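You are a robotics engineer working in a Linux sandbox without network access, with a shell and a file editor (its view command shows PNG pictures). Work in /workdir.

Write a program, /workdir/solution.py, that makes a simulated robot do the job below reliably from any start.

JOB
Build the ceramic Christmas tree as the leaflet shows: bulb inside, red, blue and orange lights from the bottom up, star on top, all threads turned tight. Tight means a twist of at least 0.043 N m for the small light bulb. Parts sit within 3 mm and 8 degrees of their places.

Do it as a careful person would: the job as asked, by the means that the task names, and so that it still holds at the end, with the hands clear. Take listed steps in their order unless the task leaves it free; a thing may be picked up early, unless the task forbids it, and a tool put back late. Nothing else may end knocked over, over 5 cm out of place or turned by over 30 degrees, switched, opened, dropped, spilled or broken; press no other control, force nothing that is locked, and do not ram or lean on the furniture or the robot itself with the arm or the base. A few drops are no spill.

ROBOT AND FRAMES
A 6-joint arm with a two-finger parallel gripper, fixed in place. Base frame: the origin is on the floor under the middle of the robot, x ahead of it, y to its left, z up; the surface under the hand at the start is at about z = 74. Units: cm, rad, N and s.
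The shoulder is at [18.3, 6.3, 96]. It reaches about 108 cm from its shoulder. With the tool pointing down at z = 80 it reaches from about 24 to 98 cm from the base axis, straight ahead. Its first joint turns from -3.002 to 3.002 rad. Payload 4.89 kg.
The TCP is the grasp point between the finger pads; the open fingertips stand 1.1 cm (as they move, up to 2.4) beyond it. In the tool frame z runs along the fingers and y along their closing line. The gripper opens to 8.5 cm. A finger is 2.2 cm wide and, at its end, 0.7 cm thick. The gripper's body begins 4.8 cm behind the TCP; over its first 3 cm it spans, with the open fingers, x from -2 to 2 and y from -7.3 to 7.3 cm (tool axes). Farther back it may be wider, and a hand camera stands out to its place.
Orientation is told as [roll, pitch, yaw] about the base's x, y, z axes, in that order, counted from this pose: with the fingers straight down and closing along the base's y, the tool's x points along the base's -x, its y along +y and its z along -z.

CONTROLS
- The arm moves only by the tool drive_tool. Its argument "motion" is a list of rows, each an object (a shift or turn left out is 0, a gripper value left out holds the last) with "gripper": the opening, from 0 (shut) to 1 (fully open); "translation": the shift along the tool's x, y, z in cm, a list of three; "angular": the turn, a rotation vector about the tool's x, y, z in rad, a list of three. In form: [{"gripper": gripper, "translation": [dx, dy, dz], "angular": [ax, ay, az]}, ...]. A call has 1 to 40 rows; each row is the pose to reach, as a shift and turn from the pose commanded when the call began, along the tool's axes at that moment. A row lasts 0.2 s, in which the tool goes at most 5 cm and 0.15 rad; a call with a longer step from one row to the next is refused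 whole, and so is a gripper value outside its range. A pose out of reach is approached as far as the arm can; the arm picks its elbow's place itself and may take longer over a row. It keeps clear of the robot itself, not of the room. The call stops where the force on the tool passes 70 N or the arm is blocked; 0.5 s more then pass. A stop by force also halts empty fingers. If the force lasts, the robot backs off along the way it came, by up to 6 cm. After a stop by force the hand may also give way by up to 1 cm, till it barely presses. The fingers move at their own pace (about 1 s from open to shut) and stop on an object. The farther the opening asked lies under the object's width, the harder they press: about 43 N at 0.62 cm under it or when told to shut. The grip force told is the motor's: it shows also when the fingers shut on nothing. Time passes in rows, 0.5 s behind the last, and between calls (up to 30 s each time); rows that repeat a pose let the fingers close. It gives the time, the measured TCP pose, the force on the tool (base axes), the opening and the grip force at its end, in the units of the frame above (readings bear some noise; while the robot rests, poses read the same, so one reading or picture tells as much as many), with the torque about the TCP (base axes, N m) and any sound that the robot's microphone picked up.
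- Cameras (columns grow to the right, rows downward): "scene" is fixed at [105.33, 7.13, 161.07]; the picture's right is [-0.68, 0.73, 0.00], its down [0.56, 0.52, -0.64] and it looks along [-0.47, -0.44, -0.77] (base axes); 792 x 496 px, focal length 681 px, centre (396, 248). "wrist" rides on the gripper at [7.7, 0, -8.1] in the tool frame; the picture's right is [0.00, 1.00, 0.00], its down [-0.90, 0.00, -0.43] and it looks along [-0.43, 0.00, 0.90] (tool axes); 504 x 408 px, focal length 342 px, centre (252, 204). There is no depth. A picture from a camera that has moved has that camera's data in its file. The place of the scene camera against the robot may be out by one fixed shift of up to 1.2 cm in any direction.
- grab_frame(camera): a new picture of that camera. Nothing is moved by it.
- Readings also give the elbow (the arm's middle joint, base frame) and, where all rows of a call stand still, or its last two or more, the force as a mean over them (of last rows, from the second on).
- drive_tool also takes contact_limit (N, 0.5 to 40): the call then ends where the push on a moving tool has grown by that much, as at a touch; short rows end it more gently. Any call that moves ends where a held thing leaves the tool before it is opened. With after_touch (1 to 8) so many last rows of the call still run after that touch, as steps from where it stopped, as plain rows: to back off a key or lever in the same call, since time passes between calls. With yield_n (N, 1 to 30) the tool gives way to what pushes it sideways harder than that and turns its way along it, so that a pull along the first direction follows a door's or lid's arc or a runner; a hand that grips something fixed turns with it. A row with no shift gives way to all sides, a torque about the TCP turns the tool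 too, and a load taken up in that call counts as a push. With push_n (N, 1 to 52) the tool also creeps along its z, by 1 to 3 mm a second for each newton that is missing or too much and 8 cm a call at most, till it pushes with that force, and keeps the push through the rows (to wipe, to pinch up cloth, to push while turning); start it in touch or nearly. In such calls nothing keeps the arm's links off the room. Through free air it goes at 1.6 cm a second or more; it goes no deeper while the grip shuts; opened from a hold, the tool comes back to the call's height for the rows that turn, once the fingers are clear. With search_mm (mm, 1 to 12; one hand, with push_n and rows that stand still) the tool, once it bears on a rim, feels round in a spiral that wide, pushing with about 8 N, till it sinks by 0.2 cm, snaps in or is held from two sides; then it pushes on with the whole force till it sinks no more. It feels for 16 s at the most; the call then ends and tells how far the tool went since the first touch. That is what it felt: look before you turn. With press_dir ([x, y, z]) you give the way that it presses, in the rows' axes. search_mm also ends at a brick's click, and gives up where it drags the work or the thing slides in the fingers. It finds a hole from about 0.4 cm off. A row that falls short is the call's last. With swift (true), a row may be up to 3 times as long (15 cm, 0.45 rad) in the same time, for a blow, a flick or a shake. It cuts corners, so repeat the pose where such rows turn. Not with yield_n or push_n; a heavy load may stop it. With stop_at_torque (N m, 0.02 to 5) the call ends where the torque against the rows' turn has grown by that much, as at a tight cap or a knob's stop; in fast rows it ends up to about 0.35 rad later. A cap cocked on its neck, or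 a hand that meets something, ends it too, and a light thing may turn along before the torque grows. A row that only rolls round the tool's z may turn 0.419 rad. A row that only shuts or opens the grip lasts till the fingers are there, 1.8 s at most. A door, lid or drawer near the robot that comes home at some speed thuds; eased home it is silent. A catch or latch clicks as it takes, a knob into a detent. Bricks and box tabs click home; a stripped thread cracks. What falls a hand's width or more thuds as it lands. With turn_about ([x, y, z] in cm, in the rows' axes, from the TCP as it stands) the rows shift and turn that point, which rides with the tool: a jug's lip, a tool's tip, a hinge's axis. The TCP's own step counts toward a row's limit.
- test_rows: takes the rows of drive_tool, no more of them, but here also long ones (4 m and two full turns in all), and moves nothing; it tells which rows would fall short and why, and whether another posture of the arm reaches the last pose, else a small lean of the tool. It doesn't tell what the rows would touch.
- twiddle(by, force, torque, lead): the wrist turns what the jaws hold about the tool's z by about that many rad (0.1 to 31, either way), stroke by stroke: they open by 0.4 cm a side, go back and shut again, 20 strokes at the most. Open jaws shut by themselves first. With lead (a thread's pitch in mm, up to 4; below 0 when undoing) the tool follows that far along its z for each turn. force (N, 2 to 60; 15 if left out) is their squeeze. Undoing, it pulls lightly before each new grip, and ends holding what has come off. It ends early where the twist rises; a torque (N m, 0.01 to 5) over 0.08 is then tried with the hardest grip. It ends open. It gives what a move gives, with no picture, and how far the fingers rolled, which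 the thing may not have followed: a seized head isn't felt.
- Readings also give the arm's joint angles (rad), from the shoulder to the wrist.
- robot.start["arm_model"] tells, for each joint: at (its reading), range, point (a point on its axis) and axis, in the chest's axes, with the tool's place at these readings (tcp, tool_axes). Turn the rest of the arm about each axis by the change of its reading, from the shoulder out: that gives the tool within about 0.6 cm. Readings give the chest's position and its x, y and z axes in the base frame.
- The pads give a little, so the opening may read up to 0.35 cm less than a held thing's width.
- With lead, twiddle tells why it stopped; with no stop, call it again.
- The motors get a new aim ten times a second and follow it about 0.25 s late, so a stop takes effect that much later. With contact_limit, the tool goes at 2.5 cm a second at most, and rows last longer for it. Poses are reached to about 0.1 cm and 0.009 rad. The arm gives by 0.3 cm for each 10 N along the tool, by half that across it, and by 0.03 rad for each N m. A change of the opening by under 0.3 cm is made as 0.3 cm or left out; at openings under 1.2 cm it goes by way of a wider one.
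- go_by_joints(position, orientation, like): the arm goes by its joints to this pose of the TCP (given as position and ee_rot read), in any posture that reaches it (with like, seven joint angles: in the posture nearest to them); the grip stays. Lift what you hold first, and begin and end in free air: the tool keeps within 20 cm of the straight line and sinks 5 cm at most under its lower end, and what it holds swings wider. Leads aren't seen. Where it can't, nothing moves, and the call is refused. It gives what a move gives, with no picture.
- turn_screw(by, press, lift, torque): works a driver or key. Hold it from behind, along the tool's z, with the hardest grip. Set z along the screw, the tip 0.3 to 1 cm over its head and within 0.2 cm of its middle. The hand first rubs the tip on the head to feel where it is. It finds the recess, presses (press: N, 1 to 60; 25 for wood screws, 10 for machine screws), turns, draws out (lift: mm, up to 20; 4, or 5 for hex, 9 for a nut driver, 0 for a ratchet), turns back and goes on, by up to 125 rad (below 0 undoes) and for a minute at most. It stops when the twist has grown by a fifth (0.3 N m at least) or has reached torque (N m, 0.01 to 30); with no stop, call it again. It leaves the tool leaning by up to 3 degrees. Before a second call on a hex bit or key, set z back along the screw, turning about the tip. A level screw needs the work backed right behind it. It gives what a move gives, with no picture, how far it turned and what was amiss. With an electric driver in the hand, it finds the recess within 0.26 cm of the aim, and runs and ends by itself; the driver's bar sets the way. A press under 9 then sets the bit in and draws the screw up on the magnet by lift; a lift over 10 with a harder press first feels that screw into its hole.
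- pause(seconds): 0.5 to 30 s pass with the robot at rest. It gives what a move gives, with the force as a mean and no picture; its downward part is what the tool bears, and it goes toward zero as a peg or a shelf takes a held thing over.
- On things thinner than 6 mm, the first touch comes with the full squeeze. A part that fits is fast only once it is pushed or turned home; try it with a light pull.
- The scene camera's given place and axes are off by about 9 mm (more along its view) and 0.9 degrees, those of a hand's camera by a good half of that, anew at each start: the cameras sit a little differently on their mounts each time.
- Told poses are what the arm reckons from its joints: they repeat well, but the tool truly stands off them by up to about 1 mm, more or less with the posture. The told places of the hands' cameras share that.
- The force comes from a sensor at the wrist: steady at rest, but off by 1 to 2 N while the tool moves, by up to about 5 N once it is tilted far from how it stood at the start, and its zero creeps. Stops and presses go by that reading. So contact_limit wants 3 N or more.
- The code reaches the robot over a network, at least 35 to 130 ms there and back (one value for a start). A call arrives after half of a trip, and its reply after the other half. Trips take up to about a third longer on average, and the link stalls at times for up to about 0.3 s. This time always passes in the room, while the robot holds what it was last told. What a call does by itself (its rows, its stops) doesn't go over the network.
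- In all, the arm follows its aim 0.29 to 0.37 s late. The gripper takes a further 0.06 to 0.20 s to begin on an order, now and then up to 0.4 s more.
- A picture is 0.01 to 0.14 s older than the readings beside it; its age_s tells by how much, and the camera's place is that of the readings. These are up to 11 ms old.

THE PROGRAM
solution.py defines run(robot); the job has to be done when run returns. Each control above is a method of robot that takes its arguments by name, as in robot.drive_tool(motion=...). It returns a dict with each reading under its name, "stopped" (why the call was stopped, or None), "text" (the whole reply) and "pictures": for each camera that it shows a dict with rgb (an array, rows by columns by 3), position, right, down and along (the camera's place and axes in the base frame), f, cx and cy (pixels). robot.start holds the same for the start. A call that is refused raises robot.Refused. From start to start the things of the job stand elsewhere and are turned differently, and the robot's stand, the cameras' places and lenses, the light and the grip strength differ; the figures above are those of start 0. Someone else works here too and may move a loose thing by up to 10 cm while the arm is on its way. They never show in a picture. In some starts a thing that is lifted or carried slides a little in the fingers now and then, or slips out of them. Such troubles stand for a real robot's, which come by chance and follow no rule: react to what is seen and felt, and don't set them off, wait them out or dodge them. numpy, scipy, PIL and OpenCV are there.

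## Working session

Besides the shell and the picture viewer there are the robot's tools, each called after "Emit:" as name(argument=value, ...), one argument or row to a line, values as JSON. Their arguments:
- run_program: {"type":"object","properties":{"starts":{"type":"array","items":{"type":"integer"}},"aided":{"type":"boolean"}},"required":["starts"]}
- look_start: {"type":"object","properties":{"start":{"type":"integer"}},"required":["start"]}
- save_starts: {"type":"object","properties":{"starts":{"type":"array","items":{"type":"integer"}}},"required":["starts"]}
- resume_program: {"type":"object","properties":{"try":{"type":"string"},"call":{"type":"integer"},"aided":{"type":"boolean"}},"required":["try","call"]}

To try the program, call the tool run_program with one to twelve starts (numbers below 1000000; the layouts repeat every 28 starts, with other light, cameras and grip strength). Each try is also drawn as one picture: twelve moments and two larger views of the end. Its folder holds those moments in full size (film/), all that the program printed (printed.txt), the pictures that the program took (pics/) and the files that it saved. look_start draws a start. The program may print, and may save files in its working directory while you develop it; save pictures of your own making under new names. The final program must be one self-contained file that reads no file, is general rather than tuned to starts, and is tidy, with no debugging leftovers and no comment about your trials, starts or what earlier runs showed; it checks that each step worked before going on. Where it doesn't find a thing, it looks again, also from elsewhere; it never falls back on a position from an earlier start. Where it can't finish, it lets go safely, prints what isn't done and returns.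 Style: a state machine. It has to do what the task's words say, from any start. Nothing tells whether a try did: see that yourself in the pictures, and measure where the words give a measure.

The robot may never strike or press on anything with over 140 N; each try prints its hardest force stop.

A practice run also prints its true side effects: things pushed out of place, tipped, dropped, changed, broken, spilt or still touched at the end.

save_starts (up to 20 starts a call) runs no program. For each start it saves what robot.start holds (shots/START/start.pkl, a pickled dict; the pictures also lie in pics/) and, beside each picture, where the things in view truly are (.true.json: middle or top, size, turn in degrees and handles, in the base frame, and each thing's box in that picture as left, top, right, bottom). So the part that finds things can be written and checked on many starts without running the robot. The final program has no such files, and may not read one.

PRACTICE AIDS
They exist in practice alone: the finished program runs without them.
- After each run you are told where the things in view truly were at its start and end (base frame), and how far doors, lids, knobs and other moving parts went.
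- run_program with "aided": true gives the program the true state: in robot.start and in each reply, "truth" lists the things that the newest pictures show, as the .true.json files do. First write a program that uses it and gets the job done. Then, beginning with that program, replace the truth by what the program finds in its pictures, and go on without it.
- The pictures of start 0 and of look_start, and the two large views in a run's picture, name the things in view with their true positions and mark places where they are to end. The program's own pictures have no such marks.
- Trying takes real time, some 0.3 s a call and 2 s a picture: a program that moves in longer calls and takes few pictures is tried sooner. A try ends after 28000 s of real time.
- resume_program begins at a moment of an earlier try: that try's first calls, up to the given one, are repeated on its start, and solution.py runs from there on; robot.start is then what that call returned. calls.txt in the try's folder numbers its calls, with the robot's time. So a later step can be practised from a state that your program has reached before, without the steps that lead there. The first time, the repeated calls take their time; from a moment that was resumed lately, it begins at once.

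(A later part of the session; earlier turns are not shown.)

View /tmp/a.png

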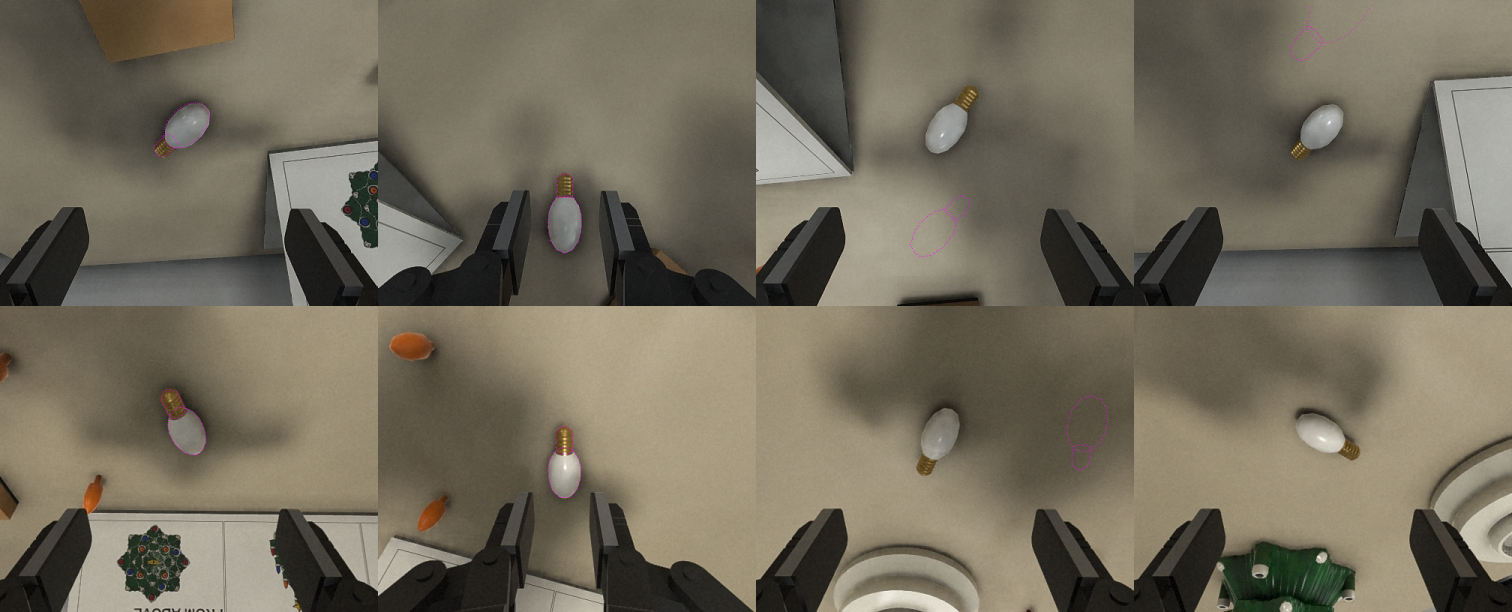

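```bash
cd /workdir; wc -l src/*.py; ls runs | tail -20
```

```text
   155 src/a_geometry.py
   169 src/b_parts.py
   412 src/c_vision.py
   312 src/d_arm.py
   227 src/e_find.py
   456 src/f_world.py
   331 src/g_plan.py
   236 src/h_skills.py
   361 src/i_builder.py
  2659 total
063_start331
063_start332
063_start333
063_start334
063_start335
063_start336
063_start337
064_start336
065_start338
065_start339
065_start340
065_start341
065_start344
065_start346
065_start356
065_start362
065_start364
065_start372
065_start392
065_start400
```

```bash
cd /workdir; cat src/i_builder.py
```

```text
# ---------------------------------------------------------------------------------------------
# The job
# ---------------------------------------------------------------------------------------------

class Builder:
    """The state machine. Each state is a method that returns the next state."""

    MOST_SETBACKS = 30
    MOST_SETBACKS_IN_A_ROW = 7
    MOST_STEPS = 200

    def __init__(self, robot):
        self.arm = Arm(robot)
        self.world = World()
        self.scout = Scout(self.arm, self.world)
        self.planner = Planner(self.world)
        self.hand = Hand(self.arm, self.world)
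        self.site = None        # where the tree is to be built
        self.corrections = collections.Counter()
        # The last two are raised where a fit makes no sense of a picture.
        self.troubles = Setback, robot.Refused, ValueError, cv2.error

    def run(self):
        state, setbacks = self.survey, []
        for _ in range(self.MOST_STEPS):
            try:
                log('STATE', state.__name__)
                state = state()
            except self.troubles as trouble:
                print(f"{state.__name__}: {trouble}")
                setbacks.append(len(self.undone()))
                if (len(setbacks) >= self.MOST_SETBACKS
                        or setbacks.count(setbacks[-1]) >= self.MOST_SETBACKS_IN_A_ROW):
                    break
                state = self.recover
            if state is None:
                print("The tree is built.")
                return
        self.give_up()

    def undone(self):
        world = self.world
        steps = ["bulb screwed tight"] * (not world.bulb_tight)
        steps += ["tree on its foot"] * (not world.tree_on_foot)
        return steps + [f"{seat(Pose(), place).kind.name} (place {place + 1})"
                        for place in PLACES if place not in world.fitted]

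    def loose(self, kind):
        for thing in self.world.loose:
            if thing.kind is kind:
                return thing
        raise Setback(f"the {kind.name} is not to be seen")

    def off_centre(self):
        """Whether the tree, which has some play on its collar, is to be set right on the foot."""
        world = self.world
        if TOP in world.fitted or self.corrections["tree"] >= (4 if world.fitted else 2):
            return False
        return 0.18 < apart(world.tree.pose.p, world.foot.pose.p) < (1.0 if world.fitted else 3.5)

    # -- States ---------------------------------------------------------------------------------

    def survey(self):
        self.scout.survey()
        if self.site is not None and apart(self.world.foot.pose.p, self.site) > 1.5:
            self.site = None
        return self.decide

    def decide(self):
        """Go on with the first step of the leaflet that is not done."""
        world = self.world
        if not world.tree_on_foot:
            if self.site is None:
                self.site = self.planner.choose_site()
                log('site', self.site, 'foot', world.foot.pose.p)
            if world.perched() and not self.corrections["light"]:
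                return self.secure_light
            if self.planner.in_the_way(self.site):
                return self.make_room
            if apart(world.foot.pose.p, self.site) > 1.5:
                return self.move_foot
            if world.bulb is None:
                return self.insert_bulb
            return self.place_tree if world.bulb_tight else self.tighten_bulb
        if self.off_centre():
            return self.centre_tree
        if len(world.fitted - {TOP}) < len(SOCKETS):
            return self.fit_light
        return self.check if TOP in world.fitted else self.fit_star

    def secure_light(self):
        """Stand a light that leans on something in the board, before it falls into a corner."""
        light = self.world.perched()[0]
        self.corrections["light"] += 1
        if self.scout.inspect(light) and light in self.world.perched():
            self.park(light)
        return self.decide

    def make_room(self):
        """Stand a light that the tree would hit in the board."""
        lights = self.planner.in_the_way(self.site)
        self.park(max(lights, key=lambda light: self.room_round(light)))
        return self.decide

    def move_foot(self):
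        """Bring the foot to where the hand gets at all sides of the tree."""
        world, foot = self.world, self.world.foot
        around = world.around(foot)
        places = [upright(self.site, foot.pose.yaw + spin) for spin in SPINS]
        found = best_hold(holds_for(foot), lambda hold: way_to_pick(foot, hold, around),
                          lambda hold: way_to_table(places, hold, hold.pose, around))
        if found is None:
            self.site = None
            raise Setback("the foot cannot be carried")
        self.hand.pick(foot, found[0])
        world.foot = self.hand.set_down(places)
        world.foot.pose = upright((*world.foot.pose.p[:2], world.table))
        self.scout.inspect_foot()
        return self.decide

    def insert_bulb(self):
        world, bulb = self.world, self.loose(BULB)
        if not self.scout.inspect(bulb):
            return self.decide
        hole = Hole(world.foot.pose @ (SOCKET_HEIGHT * UP), colour="dark")
        around = world.obstacles([bulb])
        found = best_hold(holds_for(bulb), lambda hold: way_to_pick(bulb, hold, around),
                          lambda hold: way_to_hole(hole, hold, hold.pose, around))
        if found is None:
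            self.free_up(bulb)
            return self.decide
        self.hand.pick(bulb, found[0])
        world.bulb = self.hand.insert(hole)
        self.scout.inspect_foot()
        if world.bulb is None:
            raise Setback("the bulb has not stayed in its socket")
        return self.decide

    def tighten_bulb(self):
        self.hand.screw_in(self.world.bulb)
        self.world.bulb_tight = True
        return self.decide

    def place_tree(self):
        world, tree = self.world, self.world.tree
        self.scout.inspect_foot()
        if not world.bulb_tight:
            raise Setback("the bulb has not stayed in its socket")
        yaws = [yaw for _, yaw in self.planner.tree_yaws(world.foot.pose.p)] or [0.0]
        self.scout.inspect_tree()
        collar, bare = collar_of(world.foot.pose), world.obstacles([tree, world.foot, world.bulb])
        hold = self.hold_on(tree, lambda hold: way_to_hole(collar, hold, hold.pose, bare))
        self.corrections["tree"] = 0
        self.hand.pick(tree, hold)
        for yaw in yaws:
            collar.yaws = yaw + np.arange(4) * np.pi / 2
            if way_to_hole(collar, hold, self.arm.load.pose, bare):
                break
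        world.tree = self.hand.insert(collar)
        self.scout.inspect_tree()
        log('tree on foot', world.tree.pose.p - world.foot.pose.p, 'tilt %.3f' % world.tree.pose.tilt)
        return self.decide

    def centre_tree(self):
        world, tree = self.world, self.world.tree
        self.corrections["tree"] += 1
        world.tree = self.hand.nudge(tree, self.hold_on(tree), world.foot.pose @ (SEAT_HEIGHT * UP))
        self.scout.inspect_tree()
        log('tree on foot', world.tree.pose.p - world.foot.pose.p, 'tilt %.3f' % world.tree.pose.tilt)
        return self.decide

    def fit_light(self):
        world = self.world
        colour = next(colour for place, (colour, _) in enumerate(SOCKETS)
                      if place not in world.fitted)
        light, hold, place = self.planner.next_light(colour)
        if hold is None:
            self.park(light)
        elif self.scout.inspect(light):
            hole, around = hole_of(world.tree.pose, place), world.obstacles([light])
            self.hand.pick(light, self.hold_on(
                light, lambda hold: way_to_hole(hole, hold, hold.pose, around)))
            self.hand.insert(hole)
            self.confirm(place)
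        return self.decide

    def fit_star(self):
        world, star = self.world, self.loose(STAR)
        self.scout.inspect_tree()
        if len(world.fitted) < len(SOCKETS):
            raise Setback("a light is missing from the tree")
        log('tree before star', world.tree.pose.p - world.foot.pose.p)
        if not self.off_centre() and self.scout.inspect(star):
            self.set_on_top(star)
        return self.decide

    def check(self):
        """Look the finished tree over, and take the hand away."""
        world = self.world
        self.scout.inspect_tree()
        if self.undone():
            raise Setback("a part is missing from the tree")
        star, place = self.scout.inspect_star(), seat(world.tree.pose, TOP)
        askew = max(abs(wrap(star.pose.yaw - place.pose.yaw, np.pi / 2)), star.pose.tilt - 0.05)
        log('star', star.spot - place.spot, 'askew %.3f tilt %.3f' % (askew, star.pose.tilt))
        if (askew > 0.09 or norm(star.spot - place.spot) > 0.35) and self.corrections["star"] < 2:
            self.corrections["star"] += 1
            world.fitted.discard(TOP)
            world.loose.append(star)
            self.set_on_top(star)
            return self.decide
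        self.scout.rise()
        return None

    def recover(self):
        """Free the hand, then look at everything anew."""
        self.put_away()
        return self.survey

    def give_up(self):
        for step in (self.put_away, self.let_go, self.scout.rise):
            try:
                step()
            except self.troubles as trouble:
                print(f"give_up: {trouble}")
        print("Not done: " + (", ".join(self.undone()) or "the last check") + ".")

    # -- Steps that several states share --------------------------------------------------------

    def let_go(self):
        if self.hand.still_holds():
            self.hand.put_back()

    def hold_on(self, thing, *way_finders):
        """The best hold to take a thing with, for which these functions find their ways too."""
        around = self.world.around(thing)
        found = best_hold(holds_for(thing), lambda hold: way_to_pick(thing, hold, around),
                          *way_finders)
        if found is None:
            raise Setback(f"the hand does not get at the {thing.kind.name}")
        return found[0]

    def room_round(self, thing):
        return min(apart(thing.spot, other.spot) for other in self.world.loose + [self.world.foot]
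                   if other is not thing)

    def set_on_top(self, star):
        hole, around = hole_of(self.world.tree.pose, TOP), self.world.obstacles([star])
        found = best_hold(holds_for(star), lambda hold: way_to_pick(star, hold, around),
                          lambda hold: way_to_hole(hole, hold, hold.pose, around))
        if found is None:
            self.free_up(star)
        else:
            self.hand.pick(star, found[0])
            self.hand.insert(hole)
            self.confirm(TOP)

    def confirm(self, place):
        """See that the part just let go of has stayed in its place."""
        self.world.fitted.add(place)
        if not shows_colour(seat(self.world.tree.pose, place), [self.arm.picture()]):
            raise Setback("a part has not stayed on the tree")

    def board_hole_for(self, hold, held, obstacles):
        """The (way, hole) of the board's best free hole, or (None, None)."""
        tall = [thing.pose.p for thing in (self.world.foot, self.world.tree) if thing is not None]
        holes = sorted(self.planner.free_board_holes(), key=lambda hole: -min(
            [apart(hole.mouth, thing.spot) for thing in self.world.loose]
            + [0.3 * apart(hole.mouth, spot) for spot in tall + [self.site] if spot is not None]))
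        for hole in holes:
            way = way_to_hole(hole, hold, held, obstacles)
            if way is not None:
                return way, hole
        return None, None

    def park(self, light):
        """Stand a light in a hole of the board, from where it is easy to take."""
        if not self.scout.inspect(light):
            return
        around = self.world.obstacles([light])
        found = best_hold(holds_for(light), lambda hold: way_to_pick(light, hold, around),
                          lambda hold: self.board_hole_for(hold, hold.pose, around)[0])
        if found is None:
            self.free_up(light)
        else:
            self.hand.pick(light, found[0])
            self.stand_in_board()

    def stand_in_board(self):
        world = self.world
        hole = self.board_hole_for(self.hand.hold, self.arm.load.pose, world.obstacles())[1]
        if hole is None:
            raise Setback("the hand does not get at the board")
        part = self.hand.insert(hole)
        part.pose = upright(hole.mouth - part.kind.stem * UP, part.pose.yaw)
        world.loose.append(part)
        if not shows_colour(part, [self.arm.picture()]):
            raise Setback(f"the {part.kind.name} has not stayed in the board")

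    def free_up(self, thing):
        """Shift a part that cannot be stood up from where it is, or what keeps the hand off it."""
        world, kind, around = self.world, thing.kind, self.world.obstacles([thing])
        for holds in (shifting_holds(kind, kind.lying_grip), raking_holds(kind)) * bool(thing.lies):
            found = best_hold(holds, lambda hold: way_to_pick(thing, hold, around))
            if found is not None:
                self.hand.pick(thing, found[0])
                self.lay_down()
                return
        if (world.tree_on_foot and thing in self.planner.in_the_way(world.tree.pose.p)
                and thing.spot[2] < world.tree.pose.p[2] and self.corrections["under tree"] < 2):
            self.corrections["under tree"] += 1
            self.lift_tree_off()
            return
        near = [other for other in world.loose if other is not thing and other.kind is not BULB
                and apart(other.spot, thing.spot) < 9.0]
        if not near or self.corrections["neighbour"] >= 6:
            raise Setback(f"the hand does not get at the {kind.name}")
        self.corrections["neighbour"] += 1
        self.park(min(near, key=lambda other: apart(other.spot, thing.spot) + 4.0 * other.lies))

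    def lift_tree_off(self):
        tree = self.world.tree
        hold = self.hold_on(tree, lambda hold: self.planner.way_to_rest(tree, hold, hold.pose,
                                                                        self.site))
        self.hand.pick(tree, hold)
        self.lay_down()

    def lay_down(self):
        """Put the part in the fingers down on a free spot, the way up that it had."""
        hand, load = self.hand, self.arm.load
        way = self.planner.way_to_rest(Thing(load.kind, hand.taken_from), hand.hold, load.pose,
                                       self.site)
        if way is None:
            raise Setback(f"there is no free spot for the {load.kind.name}")
        self.world.put(hand.set_down([way.place]))

    def take_back(self):
        """Put the part in the fingers down where it was taken from."""
        self.world.put(self.hand.set_down([self.hand.taken_from]))

    def put_away(self):
        """Leave the hand empty and open, with what it held put down safely."""
        arm, hand = self.arm, self.hand
        steps = self.stand_in_board, self.lay_down, self.take_back
        if hand.still_holds() and arm.load.kind in (BULB, TREE, FOOT):
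            steps = self.take_back, self.lay_down
        for step in steps:
            try:
                if hand.still_holds():
                    step()
            except Setback as trouble:
                print(f"put_away: {trouble}")
        if hand.still_holds():
            raise Setback(f"there is no place to put the {arm.load.kind.name} down")
        arm.load = None
        if arm.opening < 2.0:
            arm.grip(2.4)


def run(robot):
    Builder(robot).run()
```

```bash
cd /workdir; cat src/h_skills.py; grep -n -i "star\|STATE fit_star" runs/065_start338/log.txt | tail -60
```

```text
# ---------------------------------------------------------------------------------------------
# Handling parts
# ---------------------------------------------------------------------------------------------

TIGHT = 0.065       # N m, half as much again as the bulb needs
THREAD_PITCH = 2.5  # mm
THREAD_TURN = 2 * np.pi * 10.0 * (THREAD_LENGTH - BULB.stem) / THREAD_PITCH
# Aims round a hole, in turn and in the axes of the grip. The camera judges worst along its view.
AIMS = np.vstack([np.outer([0.03, 0.15, 0.03], [1.0, 0.0, 0.0]), ring(0.2, 0.0, 4),
                  ring(0.36, 0.0, 7)])


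class Hand:
    """Takes parts, carries them and puts them down or in."""

    def __init__(self, arm, world):
        self.arm, self.world = arm, world
        self.hold = None
        self.taken_from = None      # the pose that the part in the fingers had
        self.taken_so = None        # and how it sat in them at first

    @property
    def part(self):
        """The pose of the part in the fingers."""
        return self.arm.pose @ self.arm.load.pose

    def still_holds(self):
        arm = self.arm
        return (arm.load is not None and arm.grip_force > 2.0
                and (self.hold.rakes or abs(arm.opening - self.hold.grip.width) < 0.28))

    def place_exactly(self, goal):
        """The arm stops up to a millimetre off, so go on till it is nearer."""
        self.arm.move(goal, 1.0)
        for _ in range(5):
            error = goal.p - self.arm.pose.p
            if norm(error * [1.0, 1.0, 0.4]) < 0.06:
                break
            self.arm.shift(0.7 * error)

    def grasp(self, thing, hold):
        """Close the fingers on a part; returns the way by which they came."""
        arm, world, kind = self.arm, self.world, thing.kind
        way = way_to_pick(thing, hold, world.around(thing))
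        if way is None:
            raise Setback(f"the hand does not get at the {kind.name}")
        arm.travel(way.hover, world.obstacles(), hold.opening)
        if kind not in (TREE, STAR):
            thing.pose = way.place
        way.hand = way.hand.shifted(self.last_look(thing, hold))
        self.place_exactly(way.hand.shifted(way.exit * 0.75))
        if arm.move(way.hand, 0.45, touch=5.0):
            if norm(arm.pose.p - way.hand.p) > 0.45:
                raise Setback(f"the fingers met something on the way to the {kind.name}")
            arm.shift(0.12 * UP)
        elif kind is STAR and hold.lying:   # it lies askew, with its points on the ground
            arm.shift(-1.5 * UP, 0.1, touch=3.5)
            arm.shift((fingertip(kind.lying_grip.width) - fingertip(hold.opening) - 0.1) * UP)
        self.close(hold)
        held = arm.pose.inverse() @ thing.pose
        held.p[1] -= (held @ hold.grip.frame).p[1]
        arm.load, self.hold = Thing(kind, held), hold
        self.taken_from, self.taken_so = thing.pose, held
        if not self.still_holds():
            arm.load = None
            raise Setback(f"the fingers did not close on the {kind.name}")
        world.remove(thing)
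        return way

    def close(self, hold):
        """Squeeze the part; a weak grip, or a part that turns between the pads, asks for more."""
        arm, kind = self.arm, hold.kind
        asked = max(hold.grip.width - kind.squeeze, 0.0)
        arm.grip(asked)
        while arm.grip_force < 10.0 and asked > max(kind.grip.width - kind.squeeze - 0.1, 0.4):
            asked -= 0.4
            arm.grip(asked)

    def pick(self, thing, hold):
        arm, way = self.arm, self.grasp(thing, hold)
        if not thing.lies:
            arm.shift(1.3 * thing.pose.axis, 0.5)
        if thing.kind is TREE:
            self.look_at_load()
            if self.part.p[2] < thing.pose.p[2] + 0.7:
                self.world.put(self.put_back())
                raise Setback("the tree slides in the fingers")
        arm.move(Pose(way.hover.p, arm.aim), 1.0)
        if not self.still_holds():
            raise Setback(f"the {thing.kind.name} did not come along")

    def put_back(self):
        """Lower the part till something bears it, and let go."""
        way_down = (self.world.table - 0.6 - self.part.p[2]) * UP
        self.arm.shift(way_down, 0.2, touch=self.arm.load.kind.firm)
        return self.let_go(5.0 * UP)

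    def nudge(self, thing, hold, goal):
        """Lift a standing part a little, and set it down at a point close by."""
        arm, offset = self.arm, goal - thing.pose.p
        self.grasp(thing, hold)
        arm.shift(0.6 * UP, 0.3)
        offset = (offset + self.taken_from.p - self.part.p) * [1.0, 1.0, 0.0]
        self.place_exactly(Pose(arm.pose.p + offset, arm.aim))
        self.press(goal[2], thing.kind.firm)
        return self.let_go(5.0 * UP)

    def last_look(self, thing, hold):
        """See that a part is still there just before the grasp; returns how far off it is."""
        picture, kind, point = self.arm.picture(), thing.kind, (thing.pose @ hold.grip.frame).p
        if not picture.shows(point, 12):
            return np.zeros(3)
        pose, share = fit_shape(kind.outline, thing.pose, [picture],
                                (0.15, 0.15, 0.02, 0.02, 0.02, 1e-3), 8.0, Pose(point))
        shift = (pose @ hold.grip.frame).p - point
        if share < 0.35 or norm(shift) > 0.5:
            raise Setback(f"the {kind.name} is not where it was")
        thing.pose = thing.pose.shifted(shift)
        return shift

    def look_at_load(self):
        """See whether the part still sits in the fingers as it was taken; returns the picture."""
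        arm, load = self.arm, self.arm.load
        if not self.still_holds():
            raise Setback(f"the {load.kind.name} has left the fingers")
        picture = arm.picture()
        taken = arm.pose @ self.taken_so
        frame = grip_frame((taken @ self.hold.grip.frame).p, arm.pose)
        seen = (measure_held_tree(taken, frame, picture) if load.kind is TREE
                else measure_held(load.kind, taken, self.part, frame, picture))
        log('held', load.kind.name, (seen @ (taken.inverse() @ frame.p) - frame.p) @ frame.R, 'turn', rotation_vector(seen.R @ taken.R.T) @ frame.R)
        load.pose = arm.pose.inverse() @ seen
        return picture

    def press(self, height, force, pace=0.15):
        """Lower the part straight down to where it should bear; False if nothing bears it."""
        arm, reached = self.arm, np.inf
        while arm.shift((height - 0.55 - self.part.p[2]) * UP, pace, touch=force):
            if self.part.p[2] > reached - 0.08 or self.part.p[2] < height + 0.15:
                return True
            reached = self.part.p[2]
            arm.shift(0.25 * UP, 0.25)
        return False

    def hover_over(self, hole):
        """Bring the part upright over a hole; returns the way in and where the mouth is seen."""
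        arm, world, kind = self.arm, self.world, self.arm.load.kind
        obstacles = world.obstacles()
        below = world.obstacles([world.foot, world.bulb]) if kind is TREE else obstacles
        for _ in range(4):
            way = way_to_hole(hole, self.hold, arm.load.pose, below)
            if way is None:
                raise Setback(f"the hand does not get at the place for the {kind.name}")
            arm.travel(way.hover, obstacles)
            mouth = find_hole(self.look_at_load(), hole)
            askew = norm(rotation_vector(self.part.R @ way.place.R.T)[:3 if kind is STAR else 2])
            if askew < 0.06 and norm(self.part.p - way.place.p - way.exit) < 0.5:
                return way, mouth
        raise Setback(f"the {kind.name} does not keep still in the fingers")

    def insert(self, hole):
        """Put the part into a hole, feeling round for it if need be, and let go."""
        arm, kind = self.arm, self.arm.load.kind
        for aim in AIMS:
            way, mouth = self.hover_over(hole)
            depth = self.hold.depth(arm.load.pose, hole)
            target = grip_frame(mouth, arm.pose) @ (aim + 0.6 * UP)
            over = Pose(arm.pose.p + target - self.part.p, arm.aim)
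            if kind is TREE and arm.move(over, 0.45, touch=kind.weight):
                arm.move(way.hover, 1.0)
                raise Setback("the tree met something on its way down")
            self.place_exactly(over)
            borne = self.press(mouth[2] - depth, kind.firm)
            sunk = mouth[2] - self.part.p[2]
            log('insert', kind.name, 'lean', self.hold.lean, 'miss', aim[:2], 'sunk %.2f/%.2f' % (sunk, depth), 'now', (self.part.p - mouth)[:2], 'tilt %.2f' % self.part.tilt)
            if borne and sunk > (0.25 if kind is BULB else depth - 0.35):
                return self.let_go(min(hole.rise, 5.0) * UP)
            arm.shift((way.hover.p[2] - arm.pose.p[2]) * UP, 0.6)
            if not borne:
                break
        raise Setback(f"the {kind.name} does not go into its place")

    def set_down(self, places):
        """Put the part down so that it has one of these poses."""
        arm, kind, obstacles = self.arm, self.arm.load.kind, self.world.obstacles()
        way = way_to_table(places, self.hold, arm.load.pose, obstacles)
        if way is None:
            raise Setback(f"the hand does not get at the place for the {kind.name}")
        arm.travel(way.hover, obstacles)
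        height = way.place.p[2]
        if not arm.shift((height + 0.9 - self.part.p[2]) * UP, 0.45, touch=kind.firm):
            self.press(height, kind.firm)
        log('set_down', kind.name, self.part.p - way.place.p, 'tilt %.2f' % self.part.tilt)
        if self.part.p[2] > height + (2.5 if kind is TREE else 1.5):
            arm.move(way.hover, 1.0)
            raise Setback(f"the {kind.name} met something on its way down")
        return self.let_go(5.0 * UP)

    def let_go(self, exit):
        """Open the fingers and draw them off the part, which is returned as it was left."""
        arm = self.arm
        thing = Thing(arm.load.kind, self.part)
        arm.grip(self.hold.release)
        arm.load = None
        top = Pose(arm.pose.p + exit, arm.aim)
        goals = [top.shifted(-step * top.axis * [1.0, 1.0, 0.0]) for step in np.arange(0, 6, 0.5)]
        arm.move(goals[np.argmax(Posture(goals).spare > 0.1)], 1.0)
        return thing

    def screw_in(self, bulb):
        """Turn the bulb in till the twist rises; if that is early, till it does so twice."""
        arm, world = self.arm, self.world
        hold = Hold(BULB, 0.0)
        hand = Pose((bulb.pose @ hold.grip.frame).p + hold.contact[2] * UP,
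                    hand_axes(bearing(bulb.pose.p - ARM_BASE)))
        arm.travel(hand.shifted(5.0 * UP), world.obstacles(), 4.0)
        if not shows_colour(bulb, [arm.picture()]):
            raise Setback("the bulb is not in its socket")
        self.place_exactly(hand.shifted(3.5 * UP))
        if arm.move(hand, 0.45, touch=5.0):
            raise Setback("the fingers met something on the way to the bulb")
        rolled, stiff, tight = 0.0, False, False
        for _ in range(9):
            reply = arm.note(arm.robot.twiddle(by=6.0, force=15.0, torque=TIGHT, lead=THREAD_PITCH))
            rolled += abs(reply["fingers rolled"])
            was_stiff, stiff = stiff, "twist" in (reply["stopped"] or "")
            tight = stiff and (was_stiff or rolled > 0.85 * THREAD_TURN)
            log('twiddle', reply["fingers rolled"], reply["stopped"], arm.pose.p - hand.p, reply["ft_torque"])
            if tight or (reply["stopped"] and not stiff):
                break
        arm.grip(4.0)
        arm.move(Pose(hand.p + 5.0 * UP, arm.aim), 1.0)
        if not tight:
            raise Setback("the bulb does not get tight")


85:[413] STATE fit_star
86:[422] tree before star [-0.03 -0.09  3.76]
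88:[437] held star [-0.    0.01  0.05] turn [0.01 0.   0.01]
89:[442] insert star lean 0.2 miss [0.03 0.  ] sunk 1.38/1.25 now [ 0.09 -0.  ] tilt 0.01
92:[458] star [ 0.04 -0.06 -0.08] askew 0.232 tilt 0.007
94:[469] held star [-0.    0.03  0.08] turn [ 0.01 -0.    0.08]
96:[471] held star [-0.   -0.    0.06] turn [ 0.01 -0.    0.08]
97:[473] insert star lean 0.0 miss [0.03 0.  ] sunk 1.28/1.25 now [ 0.04 -0.03] tilt 0.00
100:[489] star [ 0.02 -0.04 -0.1 ] askew 0.092 tilt 0.013
102:[499] held star [-0.    0.01  0.03] turn [ 0.01 -0.    0.08]
104:[501] held star [-0.    0.02  0.01] turn [ 0.01 -0.    0.08]
105:[503] insert star lean 0.0 miss [0.03 0.  ] sunk 1.35/1.25 now [ 0.04 -0.05] tilt 0.00
108:[520] star [ 0.03 -0.01 -0.07] askew 0.086 tilt 0.007
```

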